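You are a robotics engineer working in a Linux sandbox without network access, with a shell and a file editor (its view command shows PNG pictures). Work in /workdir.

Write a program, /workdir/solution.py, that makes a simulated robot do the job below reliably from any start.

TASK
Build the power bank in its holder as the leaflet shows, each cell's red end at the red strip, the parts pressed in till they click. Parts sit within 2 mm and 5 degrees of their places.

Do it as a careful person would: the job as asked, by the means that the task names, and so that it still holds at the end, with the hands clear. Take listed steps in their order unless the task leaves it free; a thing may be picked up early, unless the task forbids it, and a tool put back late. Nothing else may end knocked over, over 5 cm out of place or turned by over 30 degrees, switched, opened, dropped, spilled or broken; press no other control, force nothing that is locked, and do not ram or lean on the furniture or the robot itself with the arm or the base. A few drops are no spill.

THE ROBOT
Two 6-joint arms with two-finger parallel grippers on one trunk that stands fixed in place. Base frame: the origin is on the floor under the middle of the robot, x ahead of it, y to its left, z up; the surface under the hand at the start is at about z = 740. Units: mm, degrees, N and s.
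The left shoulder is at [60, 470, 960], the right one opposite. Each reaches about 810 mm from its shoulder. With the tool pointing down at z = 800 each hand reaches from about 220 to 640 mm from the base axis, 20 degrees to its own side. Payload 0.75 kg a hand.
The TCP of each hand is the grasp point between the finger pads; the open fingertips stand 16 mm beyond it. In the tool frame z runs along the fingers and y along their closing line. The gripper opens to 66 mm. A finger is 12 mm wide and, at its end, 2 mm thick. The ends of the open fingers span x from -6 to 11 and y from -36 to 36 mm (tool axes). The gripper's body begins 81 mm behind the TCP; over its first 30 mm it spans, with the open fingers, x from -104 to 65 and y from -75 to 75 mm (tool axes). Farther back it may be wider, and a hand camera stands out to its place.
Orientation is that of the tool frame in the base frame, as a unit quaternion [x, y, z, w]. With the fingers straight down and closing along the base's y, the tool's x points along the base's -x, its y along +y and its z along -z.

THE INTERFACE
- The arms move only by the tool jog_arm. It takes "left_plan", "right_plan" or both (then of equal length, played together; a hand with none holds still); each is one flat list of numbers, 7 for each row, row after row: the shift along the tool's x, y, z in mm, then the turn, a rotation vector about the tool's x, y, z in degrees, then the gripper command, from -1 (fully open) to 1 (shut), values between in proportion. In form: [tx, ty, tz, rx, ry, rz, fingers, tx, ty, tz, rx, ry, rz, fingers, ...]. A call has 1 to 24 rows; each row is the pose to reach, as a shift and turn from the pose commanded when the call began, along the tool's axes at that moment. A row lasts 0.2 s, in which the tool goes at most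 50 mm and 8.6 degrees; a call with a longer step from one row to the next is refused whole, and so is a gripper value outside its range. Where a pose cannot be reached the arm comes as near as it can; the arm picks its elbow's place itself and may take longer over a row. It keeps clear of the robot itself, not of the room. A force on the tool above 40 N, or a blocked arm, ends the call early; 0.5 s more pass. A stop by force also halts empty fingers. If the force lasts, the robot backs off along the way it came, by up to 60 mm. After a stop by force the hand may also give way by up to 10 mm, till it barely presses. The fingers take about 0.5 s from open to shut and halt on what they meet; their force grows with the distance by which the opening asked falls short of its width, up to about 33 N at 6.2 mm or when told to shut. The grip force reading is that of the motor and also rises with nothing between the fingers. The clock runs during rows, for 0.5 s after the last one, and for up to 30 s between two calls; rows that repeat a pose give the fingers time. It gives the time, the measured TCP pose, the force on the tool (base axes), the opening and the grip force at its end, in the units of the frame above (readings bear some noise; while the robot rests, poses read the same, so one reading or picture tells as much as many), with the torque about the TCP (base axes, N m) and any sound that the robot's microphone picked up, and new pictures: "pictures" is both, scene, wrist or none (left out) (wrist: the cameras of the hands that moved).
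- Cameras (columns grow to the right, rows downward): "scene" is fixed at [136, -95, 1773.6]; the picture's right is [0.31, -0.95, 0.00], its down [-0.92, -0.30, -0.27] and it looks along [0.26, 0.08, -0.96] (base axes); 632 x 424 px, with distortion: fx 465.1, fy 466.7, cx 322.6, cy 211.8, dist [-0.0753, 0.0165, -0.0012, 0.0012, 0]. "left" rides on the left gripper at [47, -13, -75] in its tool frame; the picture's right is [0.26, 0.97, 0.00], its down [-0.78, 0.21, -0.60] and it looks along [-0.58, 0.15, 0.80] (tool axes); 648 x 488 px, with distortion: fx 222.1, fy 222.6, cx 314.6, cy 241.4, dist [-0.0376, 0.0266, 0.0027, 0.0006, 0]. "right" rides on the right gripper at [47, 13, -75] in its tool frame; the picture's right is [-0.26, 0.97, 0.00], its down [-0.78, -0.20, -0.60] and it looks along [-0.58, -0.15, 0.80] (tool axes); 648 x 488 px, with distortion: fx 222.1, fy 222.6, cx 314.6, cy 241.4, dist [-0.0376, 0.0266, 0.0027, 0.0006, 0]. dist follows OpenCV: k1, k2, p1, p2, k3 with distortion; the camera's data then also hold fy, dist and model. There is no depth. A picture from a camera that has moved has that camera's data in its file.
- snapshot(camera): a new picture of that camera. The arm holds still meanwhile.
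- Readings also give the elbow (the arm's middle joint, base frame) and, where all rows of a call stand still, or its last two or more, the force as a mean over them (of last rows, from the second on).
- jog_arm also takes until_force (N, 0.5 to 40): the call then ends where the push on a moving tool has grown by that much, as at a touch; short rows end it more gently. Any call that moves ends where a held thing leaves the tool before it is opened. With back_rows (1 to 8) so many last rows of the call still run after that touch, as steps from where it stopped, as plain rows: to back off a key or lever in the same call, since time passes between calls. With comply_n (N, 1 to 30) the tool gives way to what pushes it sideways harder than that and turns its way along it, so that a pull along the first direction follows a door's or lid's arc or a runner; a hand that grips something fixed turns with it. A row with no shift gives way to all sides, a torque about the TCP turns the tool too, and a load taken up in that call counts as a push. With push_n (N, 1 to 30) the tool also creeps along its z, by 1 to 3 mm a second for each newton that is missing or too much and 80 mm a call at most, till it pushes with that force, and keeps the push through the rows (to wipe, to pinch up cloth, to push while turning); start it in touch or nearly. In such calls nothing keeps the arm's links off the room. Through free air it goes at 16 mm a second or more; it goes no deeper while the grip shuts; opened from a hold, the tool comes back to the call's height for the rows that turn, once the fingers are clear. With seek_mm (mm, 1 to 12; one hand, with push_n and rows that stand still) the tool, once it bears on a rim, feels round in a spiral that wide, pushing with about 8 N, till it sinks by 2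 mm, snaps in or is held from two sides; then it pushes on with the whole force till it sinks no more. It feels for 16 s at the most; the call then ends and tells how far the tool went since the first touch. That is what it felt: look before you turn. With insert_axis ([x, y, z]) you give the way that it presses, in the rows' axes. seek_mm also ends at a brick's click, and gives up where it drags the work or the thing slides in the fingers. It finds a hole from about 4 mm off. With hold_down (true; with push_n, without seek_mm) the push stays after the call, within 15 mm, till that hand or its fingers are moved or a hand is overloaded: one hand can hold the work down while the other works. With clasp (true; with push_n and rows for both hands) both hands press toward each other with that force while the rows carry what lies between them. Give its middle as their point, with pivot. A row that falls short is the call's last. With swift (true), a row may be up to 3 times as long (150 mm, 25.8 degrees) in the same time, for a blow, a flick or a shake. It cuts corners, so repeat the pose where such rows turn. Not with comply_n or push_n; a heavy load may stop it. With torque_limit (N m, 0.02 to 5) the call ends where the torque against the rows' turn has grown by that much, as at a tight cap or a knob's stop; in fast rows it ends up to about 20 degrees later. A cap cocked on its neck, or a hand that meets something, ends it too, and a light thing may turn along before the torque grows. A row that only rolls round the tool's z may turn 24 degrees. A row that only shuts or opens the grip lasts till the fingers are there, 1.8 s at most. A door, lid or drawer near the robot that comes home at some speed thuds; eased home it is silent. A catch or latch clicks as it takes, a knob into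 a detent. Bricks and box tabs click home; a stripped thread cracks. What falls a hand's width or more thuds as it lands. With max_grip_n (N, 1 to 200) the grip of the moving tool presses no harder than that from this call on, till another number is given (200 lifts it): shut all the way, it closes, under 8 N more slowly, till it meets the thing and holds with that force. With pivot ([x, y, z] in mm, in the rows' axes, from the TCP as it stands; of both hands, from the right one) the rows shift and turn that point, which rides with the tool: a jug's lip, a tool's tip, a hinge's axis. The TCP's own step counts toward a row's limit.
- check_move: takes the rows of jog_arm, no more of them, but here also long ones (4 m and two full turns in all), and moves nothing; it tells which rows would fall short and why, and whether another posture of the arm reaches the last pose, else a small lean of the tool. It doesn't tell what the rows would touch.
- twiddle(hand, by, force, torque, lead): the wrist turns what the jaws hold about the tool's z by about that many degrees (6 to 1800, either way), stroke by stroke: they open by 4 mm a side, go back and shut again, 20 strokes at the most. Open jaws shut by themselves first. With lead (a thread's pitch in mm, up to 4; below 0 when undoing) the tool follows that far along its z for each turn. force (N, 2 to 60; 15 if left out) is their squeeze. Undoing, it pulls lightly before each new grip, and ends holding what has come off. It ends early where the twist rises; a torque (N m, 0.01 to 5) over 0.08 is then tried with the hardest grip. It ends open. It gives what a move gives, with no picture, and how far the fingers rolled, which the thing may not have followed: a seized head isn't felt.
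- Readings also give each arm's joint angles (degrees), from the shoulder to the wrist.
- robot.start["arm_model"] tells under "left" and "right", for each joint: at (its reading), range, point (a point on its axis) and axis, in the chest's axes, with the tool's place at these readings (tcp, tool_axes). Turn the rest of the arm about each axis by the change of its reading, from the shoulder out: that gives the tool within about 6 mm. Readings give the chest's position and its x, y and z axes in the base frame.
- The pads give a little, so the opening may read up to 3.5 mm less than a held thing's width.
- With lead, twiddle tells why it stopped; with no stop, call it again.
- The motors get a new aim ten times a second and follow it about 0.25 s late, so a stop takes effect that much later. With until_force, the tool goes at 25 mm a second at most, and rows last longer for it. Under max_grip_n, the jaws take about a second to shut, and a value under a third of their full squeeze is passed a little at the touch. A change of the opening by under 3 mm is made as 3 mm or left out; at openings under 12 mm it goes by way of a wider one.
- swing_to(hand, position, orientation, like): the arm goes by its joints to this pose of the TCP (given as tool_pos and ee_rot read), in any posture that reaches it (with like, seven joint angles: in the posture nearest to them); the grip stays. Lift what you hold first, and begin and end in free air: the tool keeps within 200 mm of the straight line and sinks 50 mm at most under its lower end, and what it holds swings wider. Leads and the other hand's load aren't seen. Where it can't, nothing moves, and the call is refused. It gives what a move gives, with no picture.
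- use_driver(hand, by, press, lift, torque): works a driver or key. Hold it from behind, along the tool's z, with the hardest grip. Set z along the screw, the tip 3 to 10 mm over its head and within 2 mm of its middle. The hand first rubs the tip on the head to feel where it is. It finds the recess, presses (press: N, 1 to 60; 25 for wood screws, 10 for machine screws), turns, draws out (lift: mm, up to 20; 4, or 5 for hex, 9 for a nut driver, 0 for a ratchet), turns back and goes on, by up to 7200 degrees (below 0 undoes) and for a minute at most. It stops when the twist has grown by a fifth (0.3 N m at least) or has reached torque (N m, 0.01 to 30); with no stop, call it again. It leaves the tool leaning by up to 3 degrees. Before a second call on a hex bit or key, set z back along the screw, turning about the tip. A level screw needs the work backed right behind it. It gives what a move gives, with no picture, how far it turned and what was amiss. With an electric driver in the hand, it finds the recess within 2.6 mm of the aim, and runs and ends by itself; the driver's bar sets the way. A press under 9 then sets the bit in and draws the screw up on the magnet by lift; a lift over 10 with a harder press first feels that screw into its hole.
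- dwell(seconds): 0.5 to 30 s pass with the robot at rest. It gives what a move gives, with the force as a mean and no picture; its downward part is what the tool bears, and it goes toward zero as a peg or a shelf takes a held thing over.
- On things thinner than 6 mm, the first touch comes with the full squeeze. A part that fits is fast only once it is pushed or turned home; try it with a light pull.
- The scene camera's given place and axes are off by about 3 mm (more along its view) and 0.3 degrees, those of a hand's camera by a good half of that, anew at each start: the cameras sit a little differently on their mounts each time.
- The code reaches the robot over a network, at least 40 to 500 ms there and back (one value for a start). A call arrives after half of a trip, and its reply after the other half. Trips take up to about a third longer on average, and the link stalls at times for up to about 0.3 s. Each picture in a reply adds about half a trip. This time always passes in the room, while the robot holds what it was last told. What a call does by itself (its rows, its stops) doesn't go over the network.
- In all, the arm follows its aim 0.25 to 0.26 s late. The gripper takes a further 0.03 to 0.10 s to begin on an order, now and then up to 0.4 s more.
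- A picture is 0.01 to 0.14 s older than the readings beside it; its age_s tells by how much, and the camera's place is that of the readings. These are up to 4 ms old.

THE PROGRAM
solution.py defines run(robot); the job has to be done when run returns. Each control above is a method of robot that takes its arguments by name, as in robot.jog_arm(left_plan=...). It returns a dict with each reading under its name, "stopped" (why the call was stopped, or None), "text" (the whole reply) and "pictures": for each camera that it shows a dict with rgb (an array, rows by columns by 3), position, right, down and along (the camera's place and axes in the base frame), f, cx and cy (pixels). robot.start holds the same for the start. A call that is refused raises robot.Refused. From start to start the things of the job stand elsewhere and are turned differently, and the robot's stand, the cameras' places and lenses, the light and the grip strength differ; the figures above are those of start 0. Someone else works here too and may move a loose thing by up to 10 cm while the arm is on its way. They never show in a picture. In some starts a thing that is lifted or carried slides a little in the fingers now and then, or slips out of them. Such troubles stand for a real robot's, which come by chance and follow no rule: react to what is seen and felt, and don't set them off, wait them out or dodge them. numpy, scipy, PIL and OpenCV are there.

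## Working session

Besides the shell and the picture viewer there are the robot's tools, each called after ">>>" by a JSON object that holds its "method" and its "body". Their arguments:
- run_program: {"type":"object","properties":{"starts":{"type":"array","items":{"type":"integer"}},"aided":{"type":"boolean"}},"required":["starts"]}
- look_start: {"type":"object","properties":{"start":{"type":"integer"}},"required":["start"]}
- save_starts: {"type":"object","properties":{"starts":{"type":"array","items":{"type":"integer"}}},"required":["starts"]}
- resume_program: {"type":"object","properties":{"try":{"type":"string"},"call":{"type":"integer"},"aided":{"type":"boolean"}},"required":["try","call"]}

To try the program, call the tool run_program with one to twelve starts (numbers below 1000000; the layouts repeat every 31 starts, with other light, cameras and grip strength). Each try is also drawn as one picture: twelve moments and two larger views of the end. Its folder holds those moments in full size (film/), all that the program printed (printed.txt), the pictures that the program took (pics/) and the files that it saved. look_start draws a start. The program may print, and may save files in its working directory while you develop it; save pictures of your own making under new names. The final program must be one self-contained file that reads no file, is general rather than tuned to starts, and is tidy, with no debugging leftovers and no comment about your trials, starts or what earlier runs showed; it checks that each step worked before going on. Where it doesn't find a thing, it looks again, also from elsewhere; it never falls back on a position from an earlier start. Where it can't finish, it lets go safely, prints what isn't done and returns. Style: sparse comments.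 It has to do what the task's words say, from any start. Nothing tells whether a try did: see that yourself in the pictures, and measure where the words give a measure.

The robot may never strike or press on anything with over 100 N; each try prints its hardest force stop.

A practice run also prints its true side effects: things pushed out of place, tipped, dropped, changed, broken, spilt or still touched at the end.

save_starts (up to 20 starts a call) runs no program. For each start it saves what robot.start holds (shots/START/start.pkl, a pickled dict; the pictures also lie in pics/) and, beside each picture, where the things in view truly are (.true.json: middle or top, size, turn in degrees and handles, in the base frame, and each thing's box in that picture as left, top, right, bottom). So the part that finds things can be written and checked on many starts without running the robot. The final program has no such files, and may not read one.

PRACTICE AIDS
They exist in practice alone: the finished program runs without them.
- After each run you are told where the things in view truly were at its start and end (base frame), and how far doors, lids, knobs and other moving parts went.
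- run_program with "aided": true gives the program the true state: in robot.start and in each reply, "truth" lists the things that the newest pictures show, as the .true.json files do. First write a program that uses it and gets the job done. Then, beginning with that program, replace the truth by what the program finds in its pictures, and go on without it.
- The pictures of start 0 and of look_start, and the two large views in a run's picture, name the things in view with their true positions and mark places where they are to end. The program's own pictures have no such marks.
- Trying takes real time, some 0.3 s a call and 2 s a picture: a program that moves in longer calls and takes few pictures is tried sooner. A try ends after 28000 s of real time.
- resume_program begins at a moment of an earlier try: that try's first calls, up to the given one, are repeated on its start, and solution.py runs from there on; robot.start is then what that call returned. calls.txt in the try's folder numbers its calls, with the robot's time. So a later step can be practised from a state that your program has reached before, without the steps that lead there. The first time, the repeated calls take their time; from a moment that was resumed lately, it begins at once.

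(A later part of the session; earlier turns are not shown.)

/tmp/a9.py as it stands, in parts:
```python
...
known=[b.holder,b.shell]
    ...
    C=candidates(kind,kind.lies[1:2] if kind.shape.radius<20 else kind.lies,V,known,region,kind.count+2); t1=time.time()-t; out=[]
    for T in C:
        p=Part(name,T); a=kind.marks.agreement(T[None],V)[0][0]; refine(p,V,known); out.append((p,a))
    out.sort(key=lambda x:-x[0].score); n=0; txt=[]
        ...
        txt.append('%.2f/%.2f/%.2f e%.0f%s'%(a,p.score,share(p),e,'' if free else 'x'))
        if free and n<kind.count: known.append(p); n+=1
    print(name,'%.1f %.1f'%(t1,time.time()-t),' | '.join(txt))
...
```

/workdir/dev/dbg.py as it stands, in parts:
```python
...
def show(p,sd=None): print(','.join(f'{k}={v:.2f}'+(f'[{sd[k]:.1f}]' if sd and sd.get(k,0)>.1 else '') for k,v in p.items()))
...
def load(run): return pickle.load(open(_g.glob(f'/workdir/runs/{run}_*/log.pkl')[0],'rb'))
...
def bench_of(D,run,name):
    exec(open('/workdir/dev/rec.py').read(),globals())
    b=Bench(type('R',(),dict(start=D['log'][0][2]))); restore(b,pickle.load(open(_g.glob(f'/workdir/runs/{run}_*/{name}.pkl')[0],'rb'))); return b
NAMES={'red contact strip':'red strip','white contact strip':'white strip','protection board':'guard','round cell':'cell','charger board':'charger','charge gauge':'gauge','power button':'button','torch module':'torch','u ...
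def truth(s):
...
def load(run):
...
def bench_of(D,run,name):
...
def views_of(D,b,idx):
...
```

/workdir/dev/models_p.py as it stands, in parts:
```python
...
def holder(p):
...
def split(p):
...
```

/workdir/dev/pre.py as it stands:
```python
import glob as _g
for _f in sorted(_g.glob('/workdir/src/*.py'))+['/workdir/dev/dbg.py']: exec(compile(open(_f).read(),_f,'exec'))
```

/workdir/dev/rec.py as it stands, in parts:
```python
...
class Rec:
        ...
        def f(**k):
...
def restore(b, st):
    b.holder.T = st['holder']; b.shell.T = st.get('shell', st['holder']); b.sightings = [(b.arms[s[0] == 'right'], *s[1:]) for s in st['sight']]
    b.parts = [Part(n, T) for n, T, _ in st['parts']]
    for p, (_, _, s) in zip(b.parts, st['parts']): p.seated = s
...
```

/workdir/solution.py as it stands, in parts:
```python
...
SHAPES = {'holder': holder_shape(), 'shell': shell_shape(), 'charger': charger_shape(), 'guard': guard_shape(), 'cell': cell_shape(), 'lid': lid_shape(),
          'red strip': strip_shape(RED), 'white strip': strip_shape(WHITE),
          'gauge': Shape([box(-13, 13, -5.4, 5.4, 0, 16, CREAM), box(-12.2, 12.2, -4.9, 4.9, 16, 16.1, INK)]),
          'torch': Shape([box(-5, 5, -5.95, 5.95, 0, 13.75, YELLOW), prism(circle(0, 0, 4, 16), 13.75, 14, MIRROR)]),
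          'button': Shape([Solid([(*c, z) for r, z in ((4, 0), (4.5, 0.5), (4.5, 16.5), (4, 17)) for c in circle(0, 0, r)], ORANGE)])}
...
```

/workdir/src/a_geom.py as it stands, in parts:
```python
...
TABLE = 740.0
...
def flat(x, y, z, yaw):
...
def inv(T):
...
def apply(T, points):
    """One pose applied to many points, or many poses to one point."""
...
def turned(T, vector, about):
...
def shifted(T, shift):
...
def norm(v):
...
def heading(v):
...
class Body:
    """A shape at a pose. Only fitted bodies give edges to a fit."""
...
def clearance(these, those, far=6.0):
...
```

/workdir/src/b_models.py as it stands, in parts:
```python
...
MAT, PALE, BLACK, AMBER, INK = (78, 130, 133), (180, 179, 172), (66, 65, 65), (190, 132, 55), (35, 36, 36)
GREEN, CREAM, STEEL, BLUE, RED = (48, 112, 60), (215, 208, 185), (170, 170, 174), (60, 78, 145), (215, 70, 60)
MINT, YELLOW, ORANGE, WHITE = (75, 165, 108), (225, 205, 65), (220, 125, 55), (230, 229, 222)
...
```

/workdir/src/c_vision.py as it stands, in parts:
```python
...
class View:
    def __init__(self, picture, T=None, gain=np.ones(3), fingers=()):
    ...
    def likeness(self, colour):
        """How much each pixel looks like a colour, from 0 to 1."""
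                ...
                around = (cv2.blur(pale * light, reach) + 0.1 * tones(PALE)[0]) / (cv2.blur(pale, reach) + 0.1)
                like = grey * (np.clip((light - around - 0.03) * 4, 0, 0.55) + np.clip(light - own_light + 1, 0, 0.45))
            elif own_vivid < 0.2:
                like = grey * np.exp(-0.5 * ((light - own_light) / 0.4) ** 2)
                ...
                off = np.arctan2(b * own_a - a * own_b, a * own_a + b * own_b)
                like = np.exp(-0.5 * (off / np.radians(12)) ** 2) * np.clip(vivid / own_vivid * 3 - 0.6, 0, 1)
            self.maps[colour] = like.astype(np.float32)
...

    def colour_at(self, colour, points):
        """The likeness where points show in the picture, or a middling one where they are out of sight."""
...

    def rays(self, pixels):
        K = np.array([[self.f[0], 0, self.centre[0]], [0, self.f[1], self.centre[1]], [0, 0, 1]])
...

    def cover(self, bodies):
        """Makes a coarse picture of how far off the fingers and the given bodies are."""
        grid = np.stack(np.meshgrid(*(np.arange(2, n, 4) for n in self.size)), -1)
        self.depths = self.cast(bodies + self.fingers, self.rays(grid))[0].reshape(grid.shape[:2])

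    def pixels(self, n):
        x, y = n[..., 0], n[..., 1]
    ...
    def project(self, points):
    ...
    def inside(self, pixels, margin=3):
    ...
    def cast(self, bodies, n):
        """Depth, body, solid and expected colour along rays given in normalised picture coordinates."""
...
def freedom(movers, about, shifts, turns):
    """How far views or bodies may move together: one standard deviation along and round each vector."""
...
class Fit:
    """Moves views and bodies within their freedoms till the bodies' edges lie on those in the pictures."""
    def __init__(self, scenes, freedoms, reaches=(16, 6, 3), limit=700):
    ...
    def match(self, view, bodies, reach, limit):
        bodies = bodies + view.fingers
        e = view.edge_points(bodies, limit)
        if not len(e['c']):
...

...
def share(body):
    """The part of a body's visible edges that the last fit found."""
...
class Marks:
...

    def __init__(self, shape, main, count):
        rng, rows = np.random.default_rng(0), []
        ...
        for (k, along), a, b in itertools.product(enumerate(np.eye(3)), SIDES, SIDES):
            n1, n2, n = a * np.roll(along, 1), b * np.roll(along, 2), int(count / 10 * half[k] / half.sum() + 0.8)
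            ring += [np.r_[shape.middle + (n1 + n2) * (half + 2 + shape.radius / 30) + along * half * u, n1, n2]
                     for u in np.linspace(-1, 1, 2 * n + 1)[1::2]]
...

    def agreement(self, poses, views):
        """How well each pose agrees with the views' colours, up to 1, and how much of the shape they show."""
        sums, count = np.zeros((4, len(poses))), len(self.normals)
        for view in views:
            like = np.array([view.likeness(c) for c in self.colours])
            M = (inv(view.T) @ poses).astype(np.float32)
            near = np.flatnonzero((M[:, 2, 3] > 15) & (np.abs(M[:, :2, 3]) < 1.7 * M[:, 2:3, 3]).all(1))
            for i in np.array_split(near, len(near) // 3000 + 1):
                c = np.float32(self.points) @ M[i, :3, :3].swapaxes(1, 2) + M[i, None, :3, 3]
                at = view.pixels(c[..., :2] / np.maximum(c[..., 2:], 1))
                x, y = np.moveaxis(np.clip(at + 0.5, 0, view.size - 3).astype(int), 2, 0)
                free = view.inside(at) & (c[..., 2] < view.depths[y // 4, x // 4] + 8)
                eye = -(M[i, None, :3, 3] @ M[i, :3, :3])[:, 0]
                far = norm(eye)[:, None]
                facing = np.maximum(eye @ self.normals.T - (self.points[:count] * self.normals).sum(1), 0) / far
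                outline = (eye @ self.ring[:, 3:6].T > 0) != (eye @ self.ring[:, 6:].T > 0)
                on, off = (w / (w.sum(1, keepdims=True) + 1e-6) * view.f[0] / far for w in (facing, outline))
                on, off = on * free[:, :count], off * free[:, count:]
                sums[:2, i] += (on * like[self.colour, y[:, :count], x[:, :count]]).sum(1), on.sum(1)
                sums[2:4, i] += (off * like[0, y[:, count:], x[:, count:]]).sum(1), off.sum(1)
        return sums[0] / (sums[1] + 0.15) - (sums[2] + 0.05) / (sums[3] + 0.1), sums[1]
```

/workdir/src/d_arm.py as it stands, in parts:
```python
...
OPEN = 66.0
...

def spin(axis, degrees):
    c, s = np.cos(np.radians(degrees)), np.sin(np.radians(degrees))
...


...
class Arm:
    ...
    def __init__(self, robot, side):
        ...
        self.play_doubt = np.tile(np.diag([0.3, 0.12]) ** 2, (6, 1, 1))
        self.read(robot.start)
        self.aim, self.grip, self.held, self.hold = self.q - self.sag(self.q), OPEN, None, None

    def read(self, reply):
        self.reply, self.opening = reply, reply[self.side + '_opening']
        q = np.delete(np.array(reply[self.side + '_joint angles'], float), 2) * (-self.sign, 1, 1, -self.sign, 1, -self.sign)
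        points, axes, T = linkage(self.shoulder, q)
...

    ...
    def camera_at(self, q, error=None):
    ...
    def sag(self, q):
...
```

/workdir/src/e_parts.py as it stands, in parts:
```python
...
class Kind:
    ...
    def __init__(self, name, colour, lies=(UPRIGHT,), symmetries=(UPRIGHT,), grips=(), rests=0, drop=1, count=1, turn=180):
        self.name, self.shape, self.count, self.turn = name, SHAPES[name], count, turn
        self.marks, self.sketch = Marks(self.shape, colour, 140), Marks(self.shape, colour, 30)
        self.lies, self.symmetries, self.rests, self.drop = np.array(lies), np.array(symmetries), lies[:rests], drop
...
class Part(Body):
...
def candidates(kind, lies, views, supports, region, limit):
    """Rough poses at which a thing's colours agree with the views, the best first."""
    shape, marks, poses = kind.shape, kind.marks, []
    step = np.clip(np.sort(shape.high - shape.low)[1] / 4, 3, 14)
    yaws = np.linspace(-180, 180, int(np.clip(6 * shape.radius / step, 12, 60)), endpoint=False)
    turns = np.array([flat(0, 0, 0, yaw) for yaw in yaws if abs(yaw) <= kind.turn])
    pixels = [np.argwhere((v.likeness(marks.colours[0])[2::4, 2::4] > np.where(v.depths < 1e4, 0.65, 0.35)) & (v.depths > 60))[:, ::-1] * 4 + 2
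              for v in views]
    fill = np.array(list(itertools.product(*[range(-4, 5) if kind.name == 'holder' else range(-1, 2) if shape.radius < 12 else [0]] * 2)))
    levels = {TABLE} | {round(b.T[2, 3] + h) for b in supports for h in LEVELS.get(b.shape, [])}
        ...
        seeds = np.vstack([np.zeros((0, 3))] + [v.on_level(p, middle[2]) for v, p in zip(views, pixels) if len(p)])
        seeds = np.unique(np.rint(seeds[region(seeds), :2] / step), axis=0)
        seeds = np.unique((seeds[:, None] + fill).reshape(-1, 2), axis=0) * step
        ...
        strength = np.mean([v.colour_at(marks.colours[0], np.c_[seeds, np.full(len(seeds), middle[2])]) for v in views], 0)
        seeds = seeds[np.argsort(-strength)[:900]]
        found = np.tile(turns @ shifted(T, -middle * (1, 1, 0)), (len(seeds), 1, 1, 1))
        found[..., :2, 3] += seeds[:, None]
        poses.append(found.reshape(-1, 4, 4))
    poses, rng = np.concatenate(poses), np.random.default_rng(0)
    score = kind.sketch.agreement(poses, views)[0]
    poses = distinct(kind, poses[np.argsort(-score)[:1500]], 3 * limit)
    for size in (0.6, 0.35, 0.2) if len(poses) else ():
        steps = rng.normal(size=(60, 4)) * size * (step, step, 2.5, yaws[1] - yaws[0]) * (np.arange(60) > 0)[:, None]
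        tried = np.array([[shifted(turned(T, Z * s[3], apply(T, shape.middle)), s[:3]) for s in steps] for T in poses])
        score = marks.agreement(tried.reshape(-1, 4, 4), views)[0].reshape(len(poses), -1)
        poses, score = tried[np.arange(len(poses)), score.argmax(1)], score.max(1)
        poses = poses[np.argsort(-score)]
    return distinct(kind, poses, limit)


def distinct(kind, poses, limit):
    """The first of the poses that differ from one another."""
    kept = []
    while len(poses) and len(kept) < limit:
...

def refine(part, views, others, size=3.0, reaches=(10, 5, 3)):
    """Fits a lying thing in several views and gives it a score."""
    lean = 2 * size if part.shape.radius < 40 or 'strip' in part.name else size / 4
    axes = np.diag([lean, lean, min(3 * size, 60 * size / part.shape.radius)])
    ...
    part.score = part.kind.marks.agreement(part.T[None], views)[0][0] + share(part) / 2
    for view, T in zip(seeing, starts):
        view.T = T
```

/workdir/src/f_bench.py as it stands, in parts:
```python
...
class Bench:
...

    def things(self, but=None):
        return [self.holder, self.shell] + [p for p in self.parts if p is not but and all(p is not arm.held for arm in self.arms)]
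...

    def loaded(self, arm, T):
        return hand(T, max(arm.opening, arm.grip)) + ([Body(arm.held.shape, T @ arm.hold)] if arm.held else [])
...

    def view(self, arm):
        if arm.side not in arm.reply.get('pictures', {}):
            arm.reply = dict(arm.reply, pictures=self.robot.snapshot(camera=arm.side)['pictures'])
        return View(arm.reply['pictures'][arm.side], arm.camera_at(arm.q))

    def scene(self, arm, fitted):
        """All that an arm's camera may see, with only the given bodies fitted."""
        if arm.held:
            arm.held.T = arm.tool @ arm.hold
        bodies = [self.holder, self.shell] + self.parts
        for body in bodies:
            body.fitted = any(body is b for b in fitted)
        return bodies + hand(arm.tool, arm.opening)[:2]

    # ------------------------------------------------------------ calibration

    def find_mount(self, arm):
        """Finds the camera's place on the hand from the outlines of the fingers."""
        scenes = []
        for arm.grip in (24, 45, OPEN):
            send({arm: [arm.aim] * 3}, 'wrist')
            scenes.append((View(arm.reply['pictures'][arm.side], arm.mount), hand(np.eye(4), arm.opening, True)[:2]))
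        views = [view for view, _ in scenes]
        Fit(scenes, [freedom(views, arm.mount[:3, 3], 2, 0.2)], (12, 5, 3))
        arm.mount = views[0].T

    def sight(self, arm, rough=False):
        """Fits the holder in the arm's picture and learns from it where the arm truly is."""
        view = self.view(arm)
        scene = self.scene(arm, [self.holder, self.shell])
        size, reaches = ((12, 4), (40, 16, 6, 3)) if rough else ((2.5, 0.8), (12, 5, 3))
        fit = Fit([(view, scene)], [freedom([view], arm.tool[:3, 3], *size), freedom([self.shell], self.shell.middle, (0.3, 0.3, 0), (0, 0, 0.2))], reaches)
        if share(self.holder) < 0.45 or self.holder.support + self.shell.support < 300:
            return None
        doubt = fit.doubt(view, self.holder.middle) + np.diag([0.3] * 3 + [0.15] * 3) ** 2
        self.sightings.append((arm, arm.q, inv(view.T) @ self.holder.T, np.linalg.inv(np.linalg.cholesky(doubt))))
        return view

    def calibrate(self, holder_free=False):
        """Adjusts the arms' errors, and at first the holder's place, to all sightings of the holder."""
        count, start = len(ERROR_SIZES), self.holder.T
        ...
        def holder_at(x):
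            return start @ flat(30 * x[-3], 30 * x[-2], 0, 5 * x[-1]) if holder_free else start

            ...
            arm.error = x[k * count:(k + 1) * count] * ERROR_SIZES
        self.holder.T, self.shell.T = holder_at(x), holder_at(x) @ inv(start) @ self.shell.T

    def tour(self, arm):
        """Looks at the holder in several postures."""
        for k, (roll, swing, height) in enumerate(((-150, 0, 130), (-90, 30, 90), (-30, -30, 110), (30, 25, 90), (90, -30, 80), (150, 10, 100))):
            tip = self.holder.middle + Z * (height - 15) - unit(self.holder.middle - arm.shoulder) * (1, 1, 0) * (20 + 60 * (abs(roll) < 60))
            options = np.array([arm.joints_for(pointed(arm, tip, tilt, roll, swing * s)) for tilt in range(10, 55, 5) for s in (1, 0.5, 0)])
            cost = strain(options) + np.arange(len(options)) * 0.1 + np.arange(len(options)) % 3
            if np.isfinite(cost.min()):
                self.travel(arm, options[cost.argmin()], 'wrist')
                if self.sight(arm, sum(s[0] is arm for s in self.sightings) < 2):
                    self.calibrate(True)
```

```bash
cd /workdir && python - <<'E'
s=open('src/c_vision.py').read()
a=s.index("    def agreement(")
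s=s[:a]+'''    def agreement(self, poses, views):
        """How well each pose agrees with the views' colours, up to 1, and how much of the shape they show."""
        count = len(self.normals)
        group = np.eye(3)[np.r_[self.colour > 0, np.full(len(self.ring), 2)]]
        colour, hits, shown = np.r_[self.colour, np.zeros(len(self.ring), int)], *np.zeros((2, len(poses), 3))
        for view in views:
            like = np.array([view.likeness(c) for c in self.colours])
            M = (inv(view.T) @ poses).astype(np.float32)
            near = np.flatnonzero((M[:, 2, 3] > 15) & (np.abs(M[:, :2, 3]) < 1.7 * M[:, 2:3, 3]).all(1))
            for i in np.array_split(near, len(near) // 3000 + 1):
                c = np.float32(self.points) @ M[i, :3, :3].swapaxes(1, 2) + M[i, None, :3, 3]
                at = view.pixels(c[..., :2] / np.maximum(c[..., 2:], 1))
                x, y = np.moveaxis(np.clip(at + 0.5, 0, view.size - 3).astype(int), 2, 0)
                free = view.inside(at) & (c[..., 2] < view.depths[y // 4, x // 4] + group @ (4, 4, 25))
                eye = -(M[i, None, :3, 3] @ M[i, :3, :3])[:, 0]
                facing = np.maximum(eye @ self.normals.T - (self.points[:count] * self.normals).sum(1), 0)
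                outline = (eye @ self.ring[:, 3:6].T > 0) != (eye @ self.ring[:, 6:].T > 0)
                weight = np.hstack([w / (w.sum(1, keepdims=True) + 1e-6) for w in (facing, outline)]) * free * view.f[0] / norm(eye)[:, None]
                hits[i] += (weight * like[colour, y, x]) @ group
                shown[i] += weight @ group
        main, other, around = ((hits + (0, 0.014, 0.05)) / (shown + (0.12, 0.02, 0.1))).T
        return main * (0.6 + 0.5 * other) - around, shown[:, :2].sum(1)
'''
open('src/c_vision.py','w').write(s)
s=open('src/e_parts.py').read()
s=s.replace("range(-4, 5) if kind.name == 'holder' else range(-1, 2) if shape.radius < 12 else [0]]","range(-4, 5) if kind.name == 'holder' else range(-1, 2)]")
s=s.replace("np.argsort(-strength)[:900]","np.argsort(-strength)[:1400]")
open('src/e_parts.py','w').write(s)
s=open('/tmp/a9.py').read()
s+='''
import collections
C=collections.defaultdict(list)
for v in V:
    grid=np.stack(np.meshgrid(*(np.arange(1,n,2) for n in v.size)),-1).reshape(-1,2); B=known+v.fingers
    dep,hit,col=v.cast(B,v.rays(grid))
    for bi,body in enumerate(known):
        for k,so in enumerate(body.shape.solids):
            m=(hit[:,0]==bi)&(hit[:,1]==k)
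            if m.any() and getattr(body,'score',1)>.7: C[(getattr(body,'name','h')[:5],so.colour)].append(v.rgb[grid[m,1],grid[m,0]]/(col[m,:1]/so.colour[0]))
print({k:tuple(int(x) for x in np.median(np.vstack(v),0)) for k,v in C.items()})
'''
open('/tmp/a9.py','w').write(s)
E
python /tmp/a9.py 7 & python /tmp/a9.py 24 > /tmp/o24; wait; cat /tmp/o24
```

```text
long tray 1.1 2.0 0.54/0.78/0.56 e50 | 0.42/0.59/0.41 e258 | 0.39/0.33/0.05 e94x
short tray 1.8 2.2 0.67/1.05/0.80 e1 | 0.46/0.69/0.48 e67x | 0.43/0.38/0.05 e34
lid 2.6 3.1 0.66/1.07/0.84 e2 | 0.35/0.56/0.49 e342 | 0.35/0.50/0.42 e335
charger 0.9 1.3 0.16/0.43/0.54 e1 | 0.14/0.23/0.23 e25x | 0.17/0.08/0.16 e25
cell 2.1 3.9 0.73/1.12/0.61 e3 | 0.79/1.05/0.50 e3 | 0.79/0.92/0.33 e4 | 0.67/0.90/0.63 e4 | 0.75/0.85/0.31 e2 | 0.71/0.82/0.36 e3 | 0.62/0.72/0.27 e7 | 0.60/0.70/0.16 e9
red strip 2.0 2.3 0.43/0.82/0.76 e21 | 0.45/0.81/0.69 e22 | 0.39/0.39/0.00 e258x
white strip 10.7 10.9 0.50/0.89/0.68 e316 | 0.49/0.87/0.66 e282 | 0.44/0.72/0.56 e332
guard 4.8 5.1 0.31/0.65/0.73 e1 | 0.23/0.26/0.21 e7 | 0.56/0.00/0.02 e302
torch 0.6 0.8 0.86/1.15/0.89 e1 | 0.85/1.15/0.75 e1 | 0.83/1.12/0.89 e1
button 3.8 4.0 0.75/1.22/0.90 e1 | 0.52/0.64/0.49 e301 | 0.58/0.61/0.13 e280
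gauge 5.4 5.5 0.34/0.62/0.52 e153 | 0.31/0.38/0.28 e482 | 0.29/0.33/0.14 e495
{('h', (66, 65, 65)): (61, 60, 59), ('h', (190, 132, 55)): (146, 108, 60), ('h', (230, 229, 222)): (154, 149, 146), ('h', (215, 70, 60)): (125, 68, 66), ('h', (180, 179, 172)): (130, 128, 125), ('long ', (180, 179, 172)): (176, 173, 165), ('short', (180, 179, 172)): (171, 170, 161), ('cell', (75, 165, 108)): (92, 185, 131), ('cell', (215, 70, 60)): (213, 92, 79), ('cell', (110, 140, 140)): (135, 152, 138), ('cell', (180, 179, 172)): (149, 144, 128), ('red s', (215, 70, 60)): (203, 105, 97), ('red s', (170, 170, 174)): (205, 161, 154), ('lid', (170, 170, 174)): (185, 182, 180), ('lid', (220, 125, 55)): (255, 170, 94), ('lid', (230, 229, 222)): (261, 257, 223), ('lid', (35, 36, 36)): (70, 67, 66), ('torch', (225, 205, 65)): (199, 186, 70), ('white', (230, 229, 222)): (302, 297, 276), ('white', (170, 170, 174)): (316, 314, 290), ('butto', (220, 125, 55)): (201, 128, 69), ('torch', (110, 140, 140)): (87, 113, 94), ('h', (35, 36, 36)): (24, 23, 24)}
long tray 1.0 1.9 0.51/0.80/0.52 e243 | 0.44/0.38/0.04 e29 | 0.35/0.27/0.04 e63
short tray 1.4 1.7 0.67/1.07/0.89 e2 | 0.43/0.71/0.61 e277x | 0.46/0.41/0.05 e44x
lid 2.8 3.1 0.69/1.14/0.87 e2 | 0.31/0.27/0.05 e376 | 0.31/0.18/0.09 e388
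charger 0.9 1.2 0.13/0.14/0.09 e465 | 0.15/0.13/0.12 e27 | 0.12/0.05/0.13 e29x
cell 3.1 4.6 0.74/1.17/0.87 e4 | 0.83/1.12/0.71 e3x | 0.71/1.04/0.76 e3x | 0.70/1.00/0.78 e4 | 0.64/0.91/0.63 e6 | 0.75/0.90/0.47 e5 | 0.68/0.84/0.45 e10x | 0.57/0.72/0.33 e10x
red strip 2.1 2.5 0.36/0.68/0.75 e39 | 0.32/0.32/0.00 e220x | 0.33/0.29/0.14 e102
white strip 8.2 8.4 0.55/0.86/0.65 e361 | 0.59/0.85/0.67 e341 | 0.54/0.76/0.62 e320
guard 4.0 4.4 0.31/0.60/0.73 e2 | 0.27/0.57/0.66 e6 | 0.21/0.28/0.23 e365
torch 0.7 1.0 0.65/0.96/0.79 e3 | 0.62/0.92/0.70 e4 | 0.57/0.81/0.67 e4
button 3.5 3.8 0.76/1.20/0.89 e2 | 0.59/0.81/0.53 e237x | 0.57/0.56/0.11 e255
gauge 4.6 4.9 0.43/0.88/0.88 e3 | 0.53/0.83/0.78 e3 | 0.34/0.47/0.39 e486
{('h', (66, 65, 65)): (65, 66, 64), ('h', (190, 132, 55)): (153, 116, 67), ('h', (230, 229, 222)): (147, 146, 144), ('h', (215, 70, 60)): (126, 75, 72), ('long ', (180, 179, 172)): (177, 180, 171), ('short', (180, 179, 172)): (179, 182, 174), ('lid', (170, 170, 174)): (179, 185, 184), ('cell', (75, 165, 108)): (88, 174, 124), ('cell', (215, 70, 60)): (192, 105, 89), ('cell', (180, 179, 172)): (172, 172, 150), ('white', (230, 229, 222)): (264, 265, 249), ('white', (170, 170, 174)): (283, 282, 265), ('h', (180, 179, 172)): (138, 140, 137), ('cell', (110, 140, 140)): (185, 197, 184), ('lid', (220, 125, 55)): (211, 163, 102), ('lid', (230, 229, 222)): (216, 219, 217), ('lid', (35, 36, 36)): (72, 72, 70), ('butto', (220, 125, 55)): (200, 135, 79), ('torch', (225, 205, 65)): (205, 205, 119), ('torch', (110, 140, 140)): (173, 170, 140), ('gauge', (230, 229, 222)): (207, 211, 204), ('gauge', (35, 36, 36)): (88, 90, 83), ('h', (35, 36, 36)): (36, 37, 35)}
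```

```bash
cd /workdir && python - <<'E'
s=open('src/c_vision.py').read()
s=s.replace("""                like = grey * (np.clip((light - around - 0.03) * 4, 0, 0.55) + np.clip(light - own_light + 1, 0, 0.45))
""","""                bare = cv2.resize(cv2.erode(np.uint8(self.depths > 1e4), np.ones((3, 3))), tuple(self.size))
                like = grey * np.clip(np.where(bare, (light - own_light + 1) * 1.5, (light - around - 0.02) * 9), 0, 1)
""")
s=s.replace("""self.rays(grid))[0].reshape(grid.shape[:2])
""","""self.rays(grid))[0].reshape(grid.shape[:2])
        self.maps.pop(WHITE, None)
""")
a=s.index("    def colour_at"); b=s.index("    def rays(")
s=s[:a]+s[b:]
open('src/c_vision.py','w').write(s)
s=open('src/e_parts.py').read()
s=s.replace("""    pixels = [np.argwhere((v.likeness(marks.colours[0])[2::4, 2::4] > np.where(v.depths < 1e4, 0.65, 0.35)) & (v.depths > 60))[:, ::-1] * 4 + 2
              for v in views]
""","""    pixels = [np.argwhere(v.likeness(marks.colours[0])[::2, ::2] > 0.5)[:, ::-1] * 2 for v in views]
""")
a=s.index("        seeds = np.unique(np.rint"); b=s.index("        found = np.tile(turns")
s=s[:a]+'''        seeds = np.rint(seeds[region(seeds), :2] / step).astype(int)
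        votes = np.zeros((2, 512, 512), np.float32)[0]
        np.add.at(votes, tuple(seeds.T + 200), 1)
        votes = cv2.blur(votes, (9, 9) if kind.name == 'holder' else (3, 3))
        seeds = np.argwhere(votes > 0.15)
        seeds = (seeds[np.argsort(-votes[tuple(seeds.T)])] - 200) * step
        seeds = seeds[borne(seeds, supports, level)][:1500]
'''.replace("np.zeros((2, 512, 512), np.float32)[0]","np.zeros((512, 512), np.float32)")+s[b:]
open('src/e_parts.py','w').write(s)
s=open('/tmp/a9.py').read()
s=s.replace("free and n<kind.count","free and n<kind.count and (e<11 or 'tray' in name)").replace(" and getattr(body,'score',1)>.7"," and hasattr(body,'score')")
s=s.replace("    for T in C:\n","    if name=='white strip': C=list(C)+[known[2].T@flat(72,0,6,90)]\n    for T in C:\n")
open('/tmp/a9.py','w').write(s)
s=open('src/b_models.py').read().replace("(48, 112, 60)","(58, 120, 80)").replace("(75, 165, 108)","(82, 172, 120)").replace("(190, 132, 55)","(165, 120, 60)").replace("(220, 125, 55)","(215, 130, 65)").replace("(215, 70, 60)","(210, 82, 72)").replace("(225, 205, 65)","(215, 200, 70)").replace("(170, 170, 174)","(178, 178, 179)")
open('src/b_models.py','w').write(s)
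E
python /tmp/a9.py 7 & python /tmp/a9.py 24 > /tmp/o24; wait; cat /tmp/o24
```

```text
long tray 1.1 1.6 0.54/0.78/0.56 e50 | 0.42/0.59/0.41 e258 | 0.39/0.33/0.05 e94x
short tray 1.7 2.6 0.67/1.05/0.80 e1 | 0.46/0.69/0.48 e67x | 0.43/0.38/0.05 e34
lid 2.6 2.9 0.68/1.10/0.85 e2 | 0.40/0.53/0.45 e336 | 0.40/0.44/0.20 e339
charger 1.0 1.2 0.28/0.30/0.08 e579 | 0.32/0.25/0.06 e519 | 0.24/0.17/0.07 e535
cell 2.1 3.1 0.75/1.17/0.63 e3 | 0.82/1.12/0.55 e3 | 0.78/0.96/0.36 e4 | 0.72/0.92/0.65 e3 | 0.75/0.84/0.32 e2 | 0.70/0.82/0.37 e3 | 0.64/0.75/0.31 e7 | 0.60/0.70/0.19 e9
red strip 2.8 2.9 0.46/0.88/0.71 e21 | 0.46/0.86/0.74 e20 | 0.41/0.41/0.00 e259x
white strip 8.9 9.2 0.69/0.73/0.24 e72 | 0.71/0.71/0.24 e72 | 0.63/0.64/0.22 e73 | -0.08/0.06/0.21 e483x
guard 4.8 5.1 0.31/0.65/0.73 e1 | 0.22/0.47/0.54 e11 | 0.23/0.26/0.21 e7
torch 1.4 1.6 0.87/1.15/0.78 e1 | 0.86/1.13/0.89 e1 | 0.82/0.83/0.66 e2
button 4.4 4.5 0.78/1.24/0.89 e1 | 0.53/0.73/0.53 e326 | 0.51/0.65/0.48 e319
gauge 4.9 5.1 0.42/0.81/0.84 e0 | 0.42/0.47/0.26 e366 | 0.39/0.27/0.30 e356
{('long ', (180, 179, 172)): (176, 172, 165), ('short', (180, 179, 172)): (153, 157, 148), ('cell', (82, 172, 120)): (92, 185, 131), ('cell', (210, 82, 72)): (213, 92, 78), ('cell', (110, 140, 140)): (135, 152, 138), ('cell', (180, 179, 172)): (149, 144, 128), ('lid', (178, 178, 179)): (185, 182, 180), ('lid', (215, 130, 65)): (255, 170, 94), ('lid', (230, 229, 222)): (261, 258, 223), ('lid', (35, 36, 36)): (70, 67, 66), ('torch', (215, 200, 70)): (204, 196, 73), ('guard', (60, 78, 145)): (72, 83, 118), ('guard', (80, 78, 80)): (56, 65, 88), ('guard', (190, 160, 100)): (115, 112, 105), ('gauge', (230, 229, 222)): (246, 237, 214), ('gauge', (35, 36, 36)): (130, 126, 118), ('butto', (215, 130, 65)): (201, 128, 69)}
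long tray 1.1 1.7 0.51/0.80/0.52 e243 | 0.44/0.38/0.04 e29 | 0.35/0.27/0.04 e63
short tray 1.5 2.3 0.67/1.07/0.89 e2 | 0.43/0.71/0.61 e277x | 0.46/0.40/0.05 e44x
lid 3.0 3.4 0.71/1.16/0.87 e2 | 0.33/0.28/0.04 e376 | 0.20/0.09/0.21 e370
charger 1.2 1.3 0.21/0.23/0.10 e576 | 0.23/0.16/0.09 e462 | 0.29/-0.11/0.00 e477
cell 3.3 4.3 0.85/1.19/0.80 e4 | 0.76/1.17/0.87 e4 | 0.74/1.07/0.76 e3x | 0.73/1.02/0.79 e4 | 0.82/0.98/0.50 e5 | 0.64/0.93/0.65 e6 | 0.67/0.91/0.56 e10 | 0.57/0.75/0.40 e10x
red strip 3.5 3.7 0.44/0.85/0.96 e4 | 0.45/0.70/0.70 e46 | 0.37/0.37/0.00 e220x
white strip 9.5 9.7 0.81/0.61/0.22 e75 | 0.81/0.60/0.23 e75 | 0.81/0.60/0.22 e75 | -0.04/-0.02/0.11 e41
guard 4.1 4.6 0.31/0.60/0.73 e2 | 0.27/0.57/0.66 e6 | 0.21/0.28/0.23 e365
torch 1.6 1.8 0.70/1.04/0.82 e3 | 0.70/0.99/0.72 e4 | 0.68/0.96/0.67 e4
button 4.4 4.6 0.78/1.22/0.90 e2 | 0.57/0.75/0.40 e254 | 0.61/0.60/0.00 e310x
gauge 4.3 4.5 0.52/0.98/0.89 e3 | 0.60/0.92/0.79 e3 | 0.55/0.75/0.60 e333
{('long ', (180, 179, 172)): (177, 181, 171), ('short', (180, 179, 172)): (179, 182, 174), ('lid', (178, 178, 179)): (179, 185, 184), ('cell', (82, 172, 120)): (89, 175, 125), ('cell', (210, 82, 72)): (193, 117, 101), ('cell', (180, 179, 172)): (185, 186, 173), ('red s', (210, 82, 72)): (187, 115, 109), ('red s', (178, 178, 179)): (204, 139, 135), ('cell', (110, 140, 140)): (185, 198, 185), ('lid', (215, 130, 65)): (211, 163, 102), ('lid', (230, 229, 222)): (216, 219, 217), ('lid', (35, 36, 36)): (71, 72, 70), ('butto', (215, 130, 65)): (200, 135, 79), ('guard', (60, 78, 145)): (94, 105, 131), ('guard', (80, 78, 80)): (75, 85, 106), ('guard', (190, 160, 100)): (122, 122, 117), ('torch', (215, 200, 70)): (205, 205, 120), ('torch', (110, 140, 140)): (187, 183, 141), ('gauge', (230, 229, 222)): (207, 211, 204), ('gauge',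 (35, 36, 36)): (88, 90, 83)}
```

```bash
cd /workdir && python - <<'E'
s=open('src/c_vision.py').read()
s=s.replace("def __init__(self, shape, main, count):","def __init__(self, shape, main, count, margin):").replace("(half + 2 + shape.radius / 30)","(half + margin)")
s=s.replace("int(count / 10 * half[k] / half.sum() + 0.8)","int(count / 10 * half[k] ** 0.5 / (half ** 0.5).sum() + 0.8)")
open('src/c_vision.py','w').write(s)
s=open('src/e_parts.py').read()
s=s.replace("self.marks, self.sketch = Marks(self.shape, colour, 140), Marks(self.shape, colour, 30)","""self.step = np.clip(np.sort(self.shape.high - self.shape.low)[1] / 4, 3, 14)
        self.marks, self.sketch = Marks(self.shape, colour, 140, 1.5 + self.step / 3), Marks(self.shape, colour, 30, 1.5 + self.step)""")
s=s.replace("""    shape, marks, poses = kind.shape, kind.marks, []
    step = np.clip(np.sort(shape.high - shape.low)[1] / 4, 3, 14)
""","""    shape, marks, step, poses = kind.shape, kind.marks, kind.step, []
""")
a=s.index("    poses, rng = np.concatenate"); b=s.index("def distinct")
s=s[:a]+'''    poses, rng = np.concatenate(poses), np.random.default_rng(0)
    for pattern in (kind.sketch, marks):
        poses = poses[np.argsort(-pattern.agreement(poses, views)[0])[:1500]]
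    poses = distinct(kind, poses, 3 * limit + 6)
    for size in (0.7, 0.5, 0.35, 0.2) if len(poses) else ():
        steps = rng.normal(size=(50, 4)) * size * (step, step, 2.5, yaws[1] - yaws[0]) * (np.arange(50) > 0)[:, None]
        slides = rng.normal(size=50) * size * shape.high[0] / 7 * (np.arange(50) % 2)
        tried = np.array([[shifted(turned(T, Z * s[3], apply(T, shape.middle)), s[:3] + T[:3, 0] * (1, 1, 0) * slide)
                           for s, slide in zip(steps, slides)] for T in poses])
        score = marks.agreement(tried.reshape(-1, 4, 4), views)[0].reshape(len(poses), -1)
        poses = tried[np.arange(len(poses)), score.argmax(1)][np.argsort(-score.max(1))]
    return distinct(kind, poses, limit)


'''+s[b:]
s=s.replace("range(-4, 5) if kind.name == 'holder' else range(-1, 2)]","X]")
s='\n'.join(l for l in s.split('\n') if not l.startswith('    fill = '))
open('src/e_parts.py','w').write(s)
E
cat >> /tmp/a10.py <<'E'
for s,T in ((24,flat(558,-226,753,-19)),(7,flat(480,-317.5,753,-21)),(2,flat(622,-270,753,-6))):
    D=load(f'019_start{s}'); b=bench_of(D,f'019_start{s}','a'); V=views_of(D,b,D['V'])[4:]
    for v in V: v.cover([])
    p=Part('charger',T); refine(p,V,[Body(SHAPES['short tray'],T@flat(-46,48,-15,0))],5,(20,8,3)); print(p.T[:3,3],share(p),p.score)
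    for v in V:
        m=p.kind.marks; at=v.project(apply(p.T,m.points[:len(m.normals)])).round().astype(int); ok=v.inside(at)&(m.normals[:,2]>.5)
        print([np.median(v.rgb[at[ok&(m.colour==k),1],at[ok&(m.colour==k),0]],0).round() for k in range(4)])
E
sed -i '2,10d' /tmp/a10.py; python /tmp/a10.py 2>&1 | grep -v -i warn; python /tmp/a9.py 7 | head -6
```

```text
  File "/tmp/a10.py", line 2
    D=load(f'019_start{s}'); b=bench_of(D,f'019_start{s}','a'); V=views_of(D,b,D['V'])[4:]
IndentationError: unexpected indent
long tray 1.5 1.7 0.62/0.89/0.71 e240 | 0.55/0.76/0.56 e50 | 0.45/0.43/0.05 e29
short tray 1.8 2.1 0.68/1.05/0.80 e1 | 0.53/0.80/0.59 e249 | 0.48/0.54/0.36 e23
lid 3.6 3.8 0.70/1.10/0.85 e2 | 0.52/0.84/0.67 e3 | 0.37/0.49/0.45 e333
charger 1.5 1.7 0.41/0.46/0.16 e452 | 0.40/0.32/0.18 e536 | 0.43/0.30/0.11 e533
cell 3.1 3.6 0.84/1.25/0.82 e3 | 0.82/1.22/0.90 e4 | 0.76/1.18/0.67 e3 | 0.73/1.10/0.78 e3 | 0.70/1.07/0.83 e5 | 0.71/0.93/0.64 e4 | 0.63/0.88/0.54 e9 | 0.64/0.87/0.55 e7
red strip 2.8 2.9 0.53/0.92/0.81 e1 | 0.42/0.82/0.77 e22 | 0.43/0.43/0.00 e259x
```

```bash
cd /workdir && sed -i '1a for s,T in ((24,flat(558,-226,753,-19)),(7,flat(480,-317.5,753,-21)),(2,flat(622,-270,753,-6))):' /tmp/a10.py && python /tmp/a10.py 2>&1 | grep -v -i -e warn -e return -e ret
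```

```text
[ 556.23 -226.18  753.76] 0.5233258573659171 0.4474718564185166
[array([ 93., 117., 100.], dtype=float32), array([123., 125., 125.], dtype=float32), array([209., 210., 213.], dtype=float32), array([134., 152., 133.], dtype=float32)]
[array([24., 24., 22.], dtype=float32), array([110., 118., 114.], dtype=float32), array([24., 25., 23.], dtype=float32), array([31., 34., 36.], dtype=float32)]
[array([111., 124., 110.], dtype=float32), array([113., 118., 115.], dtype=float32), array([178., 178., 166.], dtype=float32), array([156., 163., 146.], dtype=float32)]
[array([103., 127., 105.], dtype=float32), array([131., 134., 133.], dtype=float32), array([222., 226., 225.], dtype=float32), array([135., 147., 131.], dtype=float32)]
[ 480.89 -317.04  754.74] 0.5615259825229025 0.4046961453212977
[array([44., 73., 53.], dtype=float32), array([35., 35., 31.], dtype=float32), array([198., 198., 198.], dtype=float32), array([129., 145., 123.], dtype=float32)]
[array([ 81., 103.,  81.], dtype=float32), array([111., 112., 107.], dtype=float32), array([210., 204., 197.], dtype=float32), array([141., 148., 125.], dtype=float32)]
[array([101., 110.,  91.], dtype=float32), array([143., 140., 134.], dtype=float32), array([223., 215., 202.], dtype=float32), array([170., 169., 148.], dtype=float32)]
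[array([ 97., 114.,  96.], dtype=float32), array([129., 129., 128.], dtype=float32), array([254., 255., 252.], dtype=float32), array([148., 157., 136.], dtype=float32)]
[ 620.54 -269.36  753.24] 0.5341614119626871 0.46361735177817415
[array([ 70., 104.,  76.], dtype=float32), array([104., 108., 103.], dtype=float32), array([175., 170., 161.], dtype=float32), array([148., 158., 131.], dtype=float32)]
[array([38., 38., 40.], dtype=float32), array([40., 39., 42.], dtype=float32), array([38., 37., 40.], dtype=float32), array([39., 39., 42.], dtype=float32)]
[array([91., 99., 89.], dtype=float32), array([112., 112., 107.], dtype=float32), array([186., 178., 158.], dtype=float32), array([101., 114.,  92.], dtype=float32)]
[array([106., 113., 103.], dtype=float32), array([114., 119., 115.], dtype=float32), array([182., 182., 170.], dtype=float32), array([152., 156., 134.], dtype=float32)]
```

```bash
cd /workdir && python - <<'E'
s=open('src/b_models.py').read().replace("(58, 120, 80)","(70, 115, 78)"); open('src/b_models.py','w').write(s)
s=open('src/c_vision.py').read()
s=s.replace("(off / np.radians(12)) ** 2)","(off / max(0.21, 0.11 / own_vivid)) ** 2)")
s=s.replace("""        bodies = bodies + view.fingers
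""","""        bodies = bodies + view.fingers
""")
open('src/c_vision.py','w').write(s)

s=open('src/e_parts.py').read()
s=s.replace("""    poses, rng = np.concatenate(poses), np.random.default_rng(0)
""","""    poses, rng = np.concatenate(poses), np.random.default_rng(0)
    for body, u in itertools.product(supports, (-0.7, 0, 0.7)):
        spine = apply(inv(body.T), apply(poses, shape.middle + X * u * shape.high[0]))
        near = np.flatnonzero(((spine > body.shape.low - 5) & (spine < body.shape.high + 5)).all(1))
        poses = np.delete(poses, near[body.shape.distances(spine[near]) < min(shape.high - shape.middle) - 5], 0)
""")
s=s.replace("""def refine(part, views, others, size=3.0, reaches=(10, 5, 3)):
    \"\"\"Fits a lying thing in several views and gives it a score.\"\"\"
""","""def refine(part, views, others, size=3.0, reaches=(10, 5, 3)):
    \"\"\"Fits a lying thing in several views, as the last of them sees it, and gives it a score.\"\"\"
""")
s=s.replace("""    for view, T in zip(seeing, starts):
        view.T = T
""","""    if seeing:
        part.T = starts[-1] @ inv(seeing[-1].T) @ part.T
    for view, T in zip(seeing, starts):
        view.T = T
""")
s+='''

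def search(name, views, others, region, wanted=1, lies=None, hints=()):
    """The likeliest places of a kind of thing, fitted and scored, the best first."""
    kind = KINDS[name]
    for view in views:
        view.cover(others)
    found = [Part(name, T) for T in [*hints, *candidates(kind, kind.lies if lies is None else lies, views, others, region, wanted + 2)]]
    for k, part in enumerate(found):
        refine(part, views, others)
        part.score += 0.3 * (k < len(hints))
    return sorted((p for p in found if p.score > 0.5 and share(p) > 0.25), key=lambda p: -p.score)
'''
open('src/e_parts.py','w').write(s)

s=open('src/d_arm.py').read()
s=s.replace("""        self.aim, self.grip, self.held, self.hold = self.q - self.sag(self.q), OPEN, None, None
""","""        self.aim, self.grip, self.gain = self.q - self.sag(self.q), OPEN, np.ones(3)
        self.held = self.hold = self.width = None
""").replace("""        self.read(robot.start)
""","""        self.clicked = False
        self.read(robot.start)
""").replace("""        q = np.delete(np.array(reply""","""        self.clicked |= any(sound in str(reply.get('heard')) for sound in ('snap', 'click'))
        q = np.delete(np.array(reply""")
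open('src/d_arm.py','w').write(s)

s=open('src/f_bench.py').read()
a=s.index("    def things("); b=s.index("    def loaded(")
s=s[:a]+'''    def named(self, name):
        return next((p for p in self.parts if p.name == name), None)

    def things(self, but=None):
        return [self.holder, self.shell] + [p for p in self.parts if p is not but and all(p is not arm.held for arm in self.arms)]

    def obstacles(self, but=None):
        return self.things(but) + [Body(BEHIND, self.holder.T), Body(BESIDE, self.holder.T)]

'''+s[b:]
a=s.index("    def view(self, arm):"); b=s.index("    def calibrate(")
s=s[:a]+'''    def view(self, arm):
        if arm.side not in arm.reply.get('pictures', {}):
            arm.reply = dict(arm.reply, pictures=self.robot.snapshot(camera=arm.side)['pictures'])
        view = View(arm.reply['pictures'][arm.side], arm.camera_at(arm.q), arm.gain, hand(arm.tool, arm.opening)[:2])
        arm.gain = view.gain
        return view

    def look(self, arm, target, distance, direction=-Z):
        q = self.viewpoint(arm, np.array(target, float), distance, direction)
        self.park(self.other(arm))
        self.travel(arm, q, 'wrist')
        return self.view(arm)

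    def scene(self, fitted):
        """All things, with only the given ones fitted."""
        for arm in self.arms:
            if arm.held:
                arm.held.T = arm.tool @ arm.hold
        bodies = [self.holder, self.shell] + self.parts
        for body in bodies:
            body.fitted = body in fitted
        return bodies

    # ------------------------------------------------------------ calibration

    def find_mount(self, arm):
        """Finds the camera's place on the hand from the outlines of the fingers."""
        views = []
        for arm.grip in (24, 45, OPEN):
            send({arm: [arm.aim] * 3}, 'wrist')
            views.append(View(arm.reply['pictures'][arm.side], arm.mount, fingers=hand(np.eye(4), arm.opening, True)[:2]))
        Fit([(view, []) for view in views], [freedom(views, arm.mount[:3, 3], 2, 0.2)], (12, 5, 3))
        arm.mount = views[0].T

    def find_holder(self):
        for arm, y in itertools.product(self.arms, (0, 120, -120)):
            view = self.look(arm, (490, y, TABLE), 290)
            view.cover([])
            kind = KINDS['holder']
            for T in candidates(kind, kind.lies, [view], [], lambda p: norm(p[:, :2] - (500, 0)) < 300, 3):
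                self.holder.T = self.shell.T = flat(*T[:2, 3], TABLE, heading(T[:3, 0]))
                if self.sight(arm, True):
                    return self.calibrate()
        raise GiveUp('the holder was not found')

    def sight(self, arm, rough=False):
        """Fits the holder in the arm's picture, to learn from it where the arm truly is."""
        view, self.shell.T = self.view(arm), self.holder.T
        size, reaches = ((12, 4), (40, 16, 6, 3)) if rough else ((2.5, 0.8), (12, 5, 3))
        fit = Fit([(view, self.scene([self.holder, self.shell]))],
                  [freedom([view] + view.fingers, arm.tip, *size), freedom([self.shell], self.shell.middle, (0.4, 0.4, 0), (0, 0, 0.2))], reaches)
        if share(self.holder) < 0.45 or self.holder.support + self.shell.support < 300:
            return False
        doubt = fit.doubt(view, self.holder.middle) + np.diag([0.3] * 3 + [0.15] * 3) ** 2
        self.sightings.append((arm, arm.q, inv(view.T) @ self.holder.T, np.linalg.inv(np.linalg.cholesky(doubt))))
        return True

'''+s[b:]
s=s.replace("def calibrate(self, holder_free=False):","def calibrate(self):").replace("errors, and at first the holder's place, to","errors and the holder's place to").replace(" if holder_free else start","").replace("self.calibrate(True)","self.calibrate()")
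s=s.replace("self.holder.T, self.shell.T = holder_at(x), holder_at(x) @ inv(start) @ self.shell.T","self.holder.T = self.shell.T = holder_at(x)")
s=s.replace("""        \"\"\"Looks at the holder in several postures.\"\"\"
        for k, (roll, swing, height) in enumerate(((-150, 0, 130), (-90, 30, 90), (-30, -30, 110), (30, 25, 90), (90, -30, 80), (150, 10, 100))):
""","""        \"\"\"Looks at the holder in several postures.\"\"\"
        self.park(self.other(arm))
        stops = (-150, 0, 130), (-90, 30, 90), (-30, -30, 110), (30, 25, 90), (90, -30, 80), (150, 10, 100)
        for roll, swing, height in stops[::1 if arm.q[5] < 0 else -1]:
""").replace("sum(s[0] is arm for s in self.sightings) < 2","sum(s[0] is arm for s in self.sightings) < 3")
s+='''
    # ------------------------------------------------------------ keeping track of the loose things

    def region(self, name):
        """Where on the table a kind of thing is looked for; the neighbour's kit and the leaflet lie beyond."""
        x, y = self.holder.T[:2, 3]
        return lambda p: (p[:, 0] > 240) & (p[:, 0] < x + 210) & (p[:, 1] > y - 470) & (p[:, 1] < y + (540 if name == 'cell' else 345))

    def take_stock(self, views):
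        """Checks the known things against the views and looks in them for the missing ones."""
        for part in [p for p in self.things()[2:] if not p.seated]:
            others, T = self.things(part), part.T
            for view in views:
                view.cover(others)
            if part.kind.marks.agreement(T[None], views)[1][0] > 0.5:
                refine(part, views, others, 2)
                if part.score < 0.35:
                    self.parts.remove(part)
        for name, kind in list(KINDS.items())[1:]:
            wanted, tray = kind.count - sum(p.name == name for p in self.parts), self.named('long tray')
            if wanted:
                hints = [tray.T @ flat(72, 0, 6, 90)] if tray and name == 'white strip' else []  # it shows little against its tray
                for part in search(name, views, self.things(), self.region(name), wanted, kind.lies[:2], hints):
                    if wanted and clearance([part], [b for b in self.things() if b.shape not in LEVELS or b.shape.radius < 110], 1) > -5:
                        self.parts.append(part)
                        wanted -= 1

    def survey(self, slant=(0, 0)):
        views = []
        for arm in self.arms:
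            for x, y in ((110, 40), (90, 230), (-120, 260), (-140, 40)):
                views.append(self.look(arm, self.holder.T[:3, 3] + (x, y * arm.sign, 0), 230, np.r_[slant, -1]))
        self.take_stock(views)
'''
open('src/f_bench.py','w').write(s)
s=open('src/d_arm.py').read().replace('''def spin(''','''class GiveUp(Exception):
    """The job cannot go on."""


def spin(''',1); open('src/d_arm.py','w').write(s)
s=open('dev/rec.py').read()
s=s.replace("b.parts = [Part(n, T) for n, T, _ in st['parts']]","b.parts = [Part(n, T) for n, T, _ in st['parts']]")
open('dev/rec.py','w').write(s)
E
cat > /tmp/a9.py <<'E'
exec(open('/workdir/dev/pre.py').read())
for s in map(int,sys.argv[1:]):
    D=load(f'019_start{s}'); b=bench_of(D,f'019_start{s}','a'); V=views_of(D,b,D['V'])
    H=b.holder.T[:3,3]; tr=truth(s); red=[t for t in tr if 'red con' in t['name']][0]['centre']
    d=H-(485 if red[0]<610 else 535, round((red[1]-250)/50)*50+15,740); t=time.time()
    b.take_stock(V)
    print(s,len(b.parts),'%.0fs'%(time.time()-t),' | '.join('%s %.2f/%.2f e%.0f'%(p.name[:5],p.score,share(p),min((norm(p.middle-d-x['centre']) for x in tr if NAMES.get(x['name'],'tray') in p.name),default=-1)) for p in b.parts))
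E
python /tmp/a9.py 1 2 5 & python /tmp/a9.py 7 18 24 > /tmp/o24; wait; cat /tmp/o24
```

```text
1 16 84s long  1.03/0.00 e2 | short 1.07/0.00 e473 | lid 1.08/0.00 e2 | charg 0.63/0.00 e2 | cell 1.18/0.00 e3 | cell 1.10/0.00 e4 | cell 1.07/0.00 e3 | cell 1.00/0.00 e5 | cell 0.91/0.00 e10 | cell 0.91/0.00 e7 | red s 0.90/0.00 e3 | white 0.99/0.00 e1 | guard 0.65/0.00 e2 | torch 1.27/0.00 e2 | butto 1.21/0.00 e2 | gauge 0.93/0.91 e2
2 15 79s long  0.96/0.00 e233 | short 1.08/0.00 e237 | lid 1.05/0.00 e4 | cell 1.15/0.00 e5 | cell 1.12/0.00 e5 | cell 1.11/0.00 e4 | cell 1.05/0.00 e3 | cell 1.03/0.00 e2 | cell 0.96/0.00 e2 | red s 0.91/0.00 e3 | white 1.09/0.00 e1 | guard 0.75/0.00 e3 | torch 1.21/0.00 e4 | butto 1.20/0.00 e2 | gauge 0.95/0.88 e2
5 16 59s long  0.96/0.00 e2 | short 1.15/0.00 e478 | lid 1.12/0.00 e3 | charg 0.54/0.00 e1 | cell 1.26/0.00 e3 | cell 1.19/0.00 e3 | cell 1.16/0.00 e4 | cell 1.09/0.00 e3 | cell 1.04/0.00 e1 | cell 1.02/0.00 e3 | red s 0.82/0.00 e17 | white 0.94/0.00 e2 | guard 0.54/0.00 e2 | torch 1.20/0.00 e2 | butto 1.24/0.00 e0 | gauge 0.82/0.82 e2
7 16 85s long  0.89/0.00 e240 | short 1.05/0.00 e0 | lid 1.10/0.00 e2 | charg 0.63/0.00 e1 | cell 1.25/0.00 e3 | cell 1.22/0.00 e4 | cell 1.18/0.00 e4 | cell 1.10/0.00 e3 | cell 1.05/0.00 e3 | cell 0.92/0.00 e4 | red s 0.93/0.00 e1 | white 1.16/0.00 e2 | guard 0.64/0.00 e0 | torch 1.16/0.00 e1 | butto 1.24/0.00 e2 | gauge 0.80/0.83 e1
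18 14 61s long  0.78/0.00 e234 | short 1.17/0.00 e2 | lid 1.19/0.00 e3 | charg 0.65/0.00 e1 | cell 1.18/0.00 e3 | cell 1.06/0.00 e3 | cell 1.03/0.00 e4 | cell 0.99/0.00 e4 | cell 0.95/0.00 e9 | cell 0.92/0.00 e3 | red s 1.00/0.00 e1 | torch 1.25/0.00 e1 | butto 1.25/0.00 e1 | gauge 0.68/0.27 e93
24 16 72s long  1.09/0.00 e237 | short 1.07/0.00 e2 | lid 1.18/0.00 e2 | charg 0.63/0.00 e3 | cell 1.18/0.00 e4 | cell 1.16/0.00 e5 | cell 1.04/0.00 e3 | cell 1.02/0.00 e4 | cell 0.96/0.00 e5 | cell 0.92/0.00 e6 | red s 0.86/0.00 e4 | white 0.85/0.00 e3 | guard 0.60/0.00 e2 | torch 1.04/0.00 e3 | butto 1.22/0.00 e2 | gauge 0.98/0.90 e3
```

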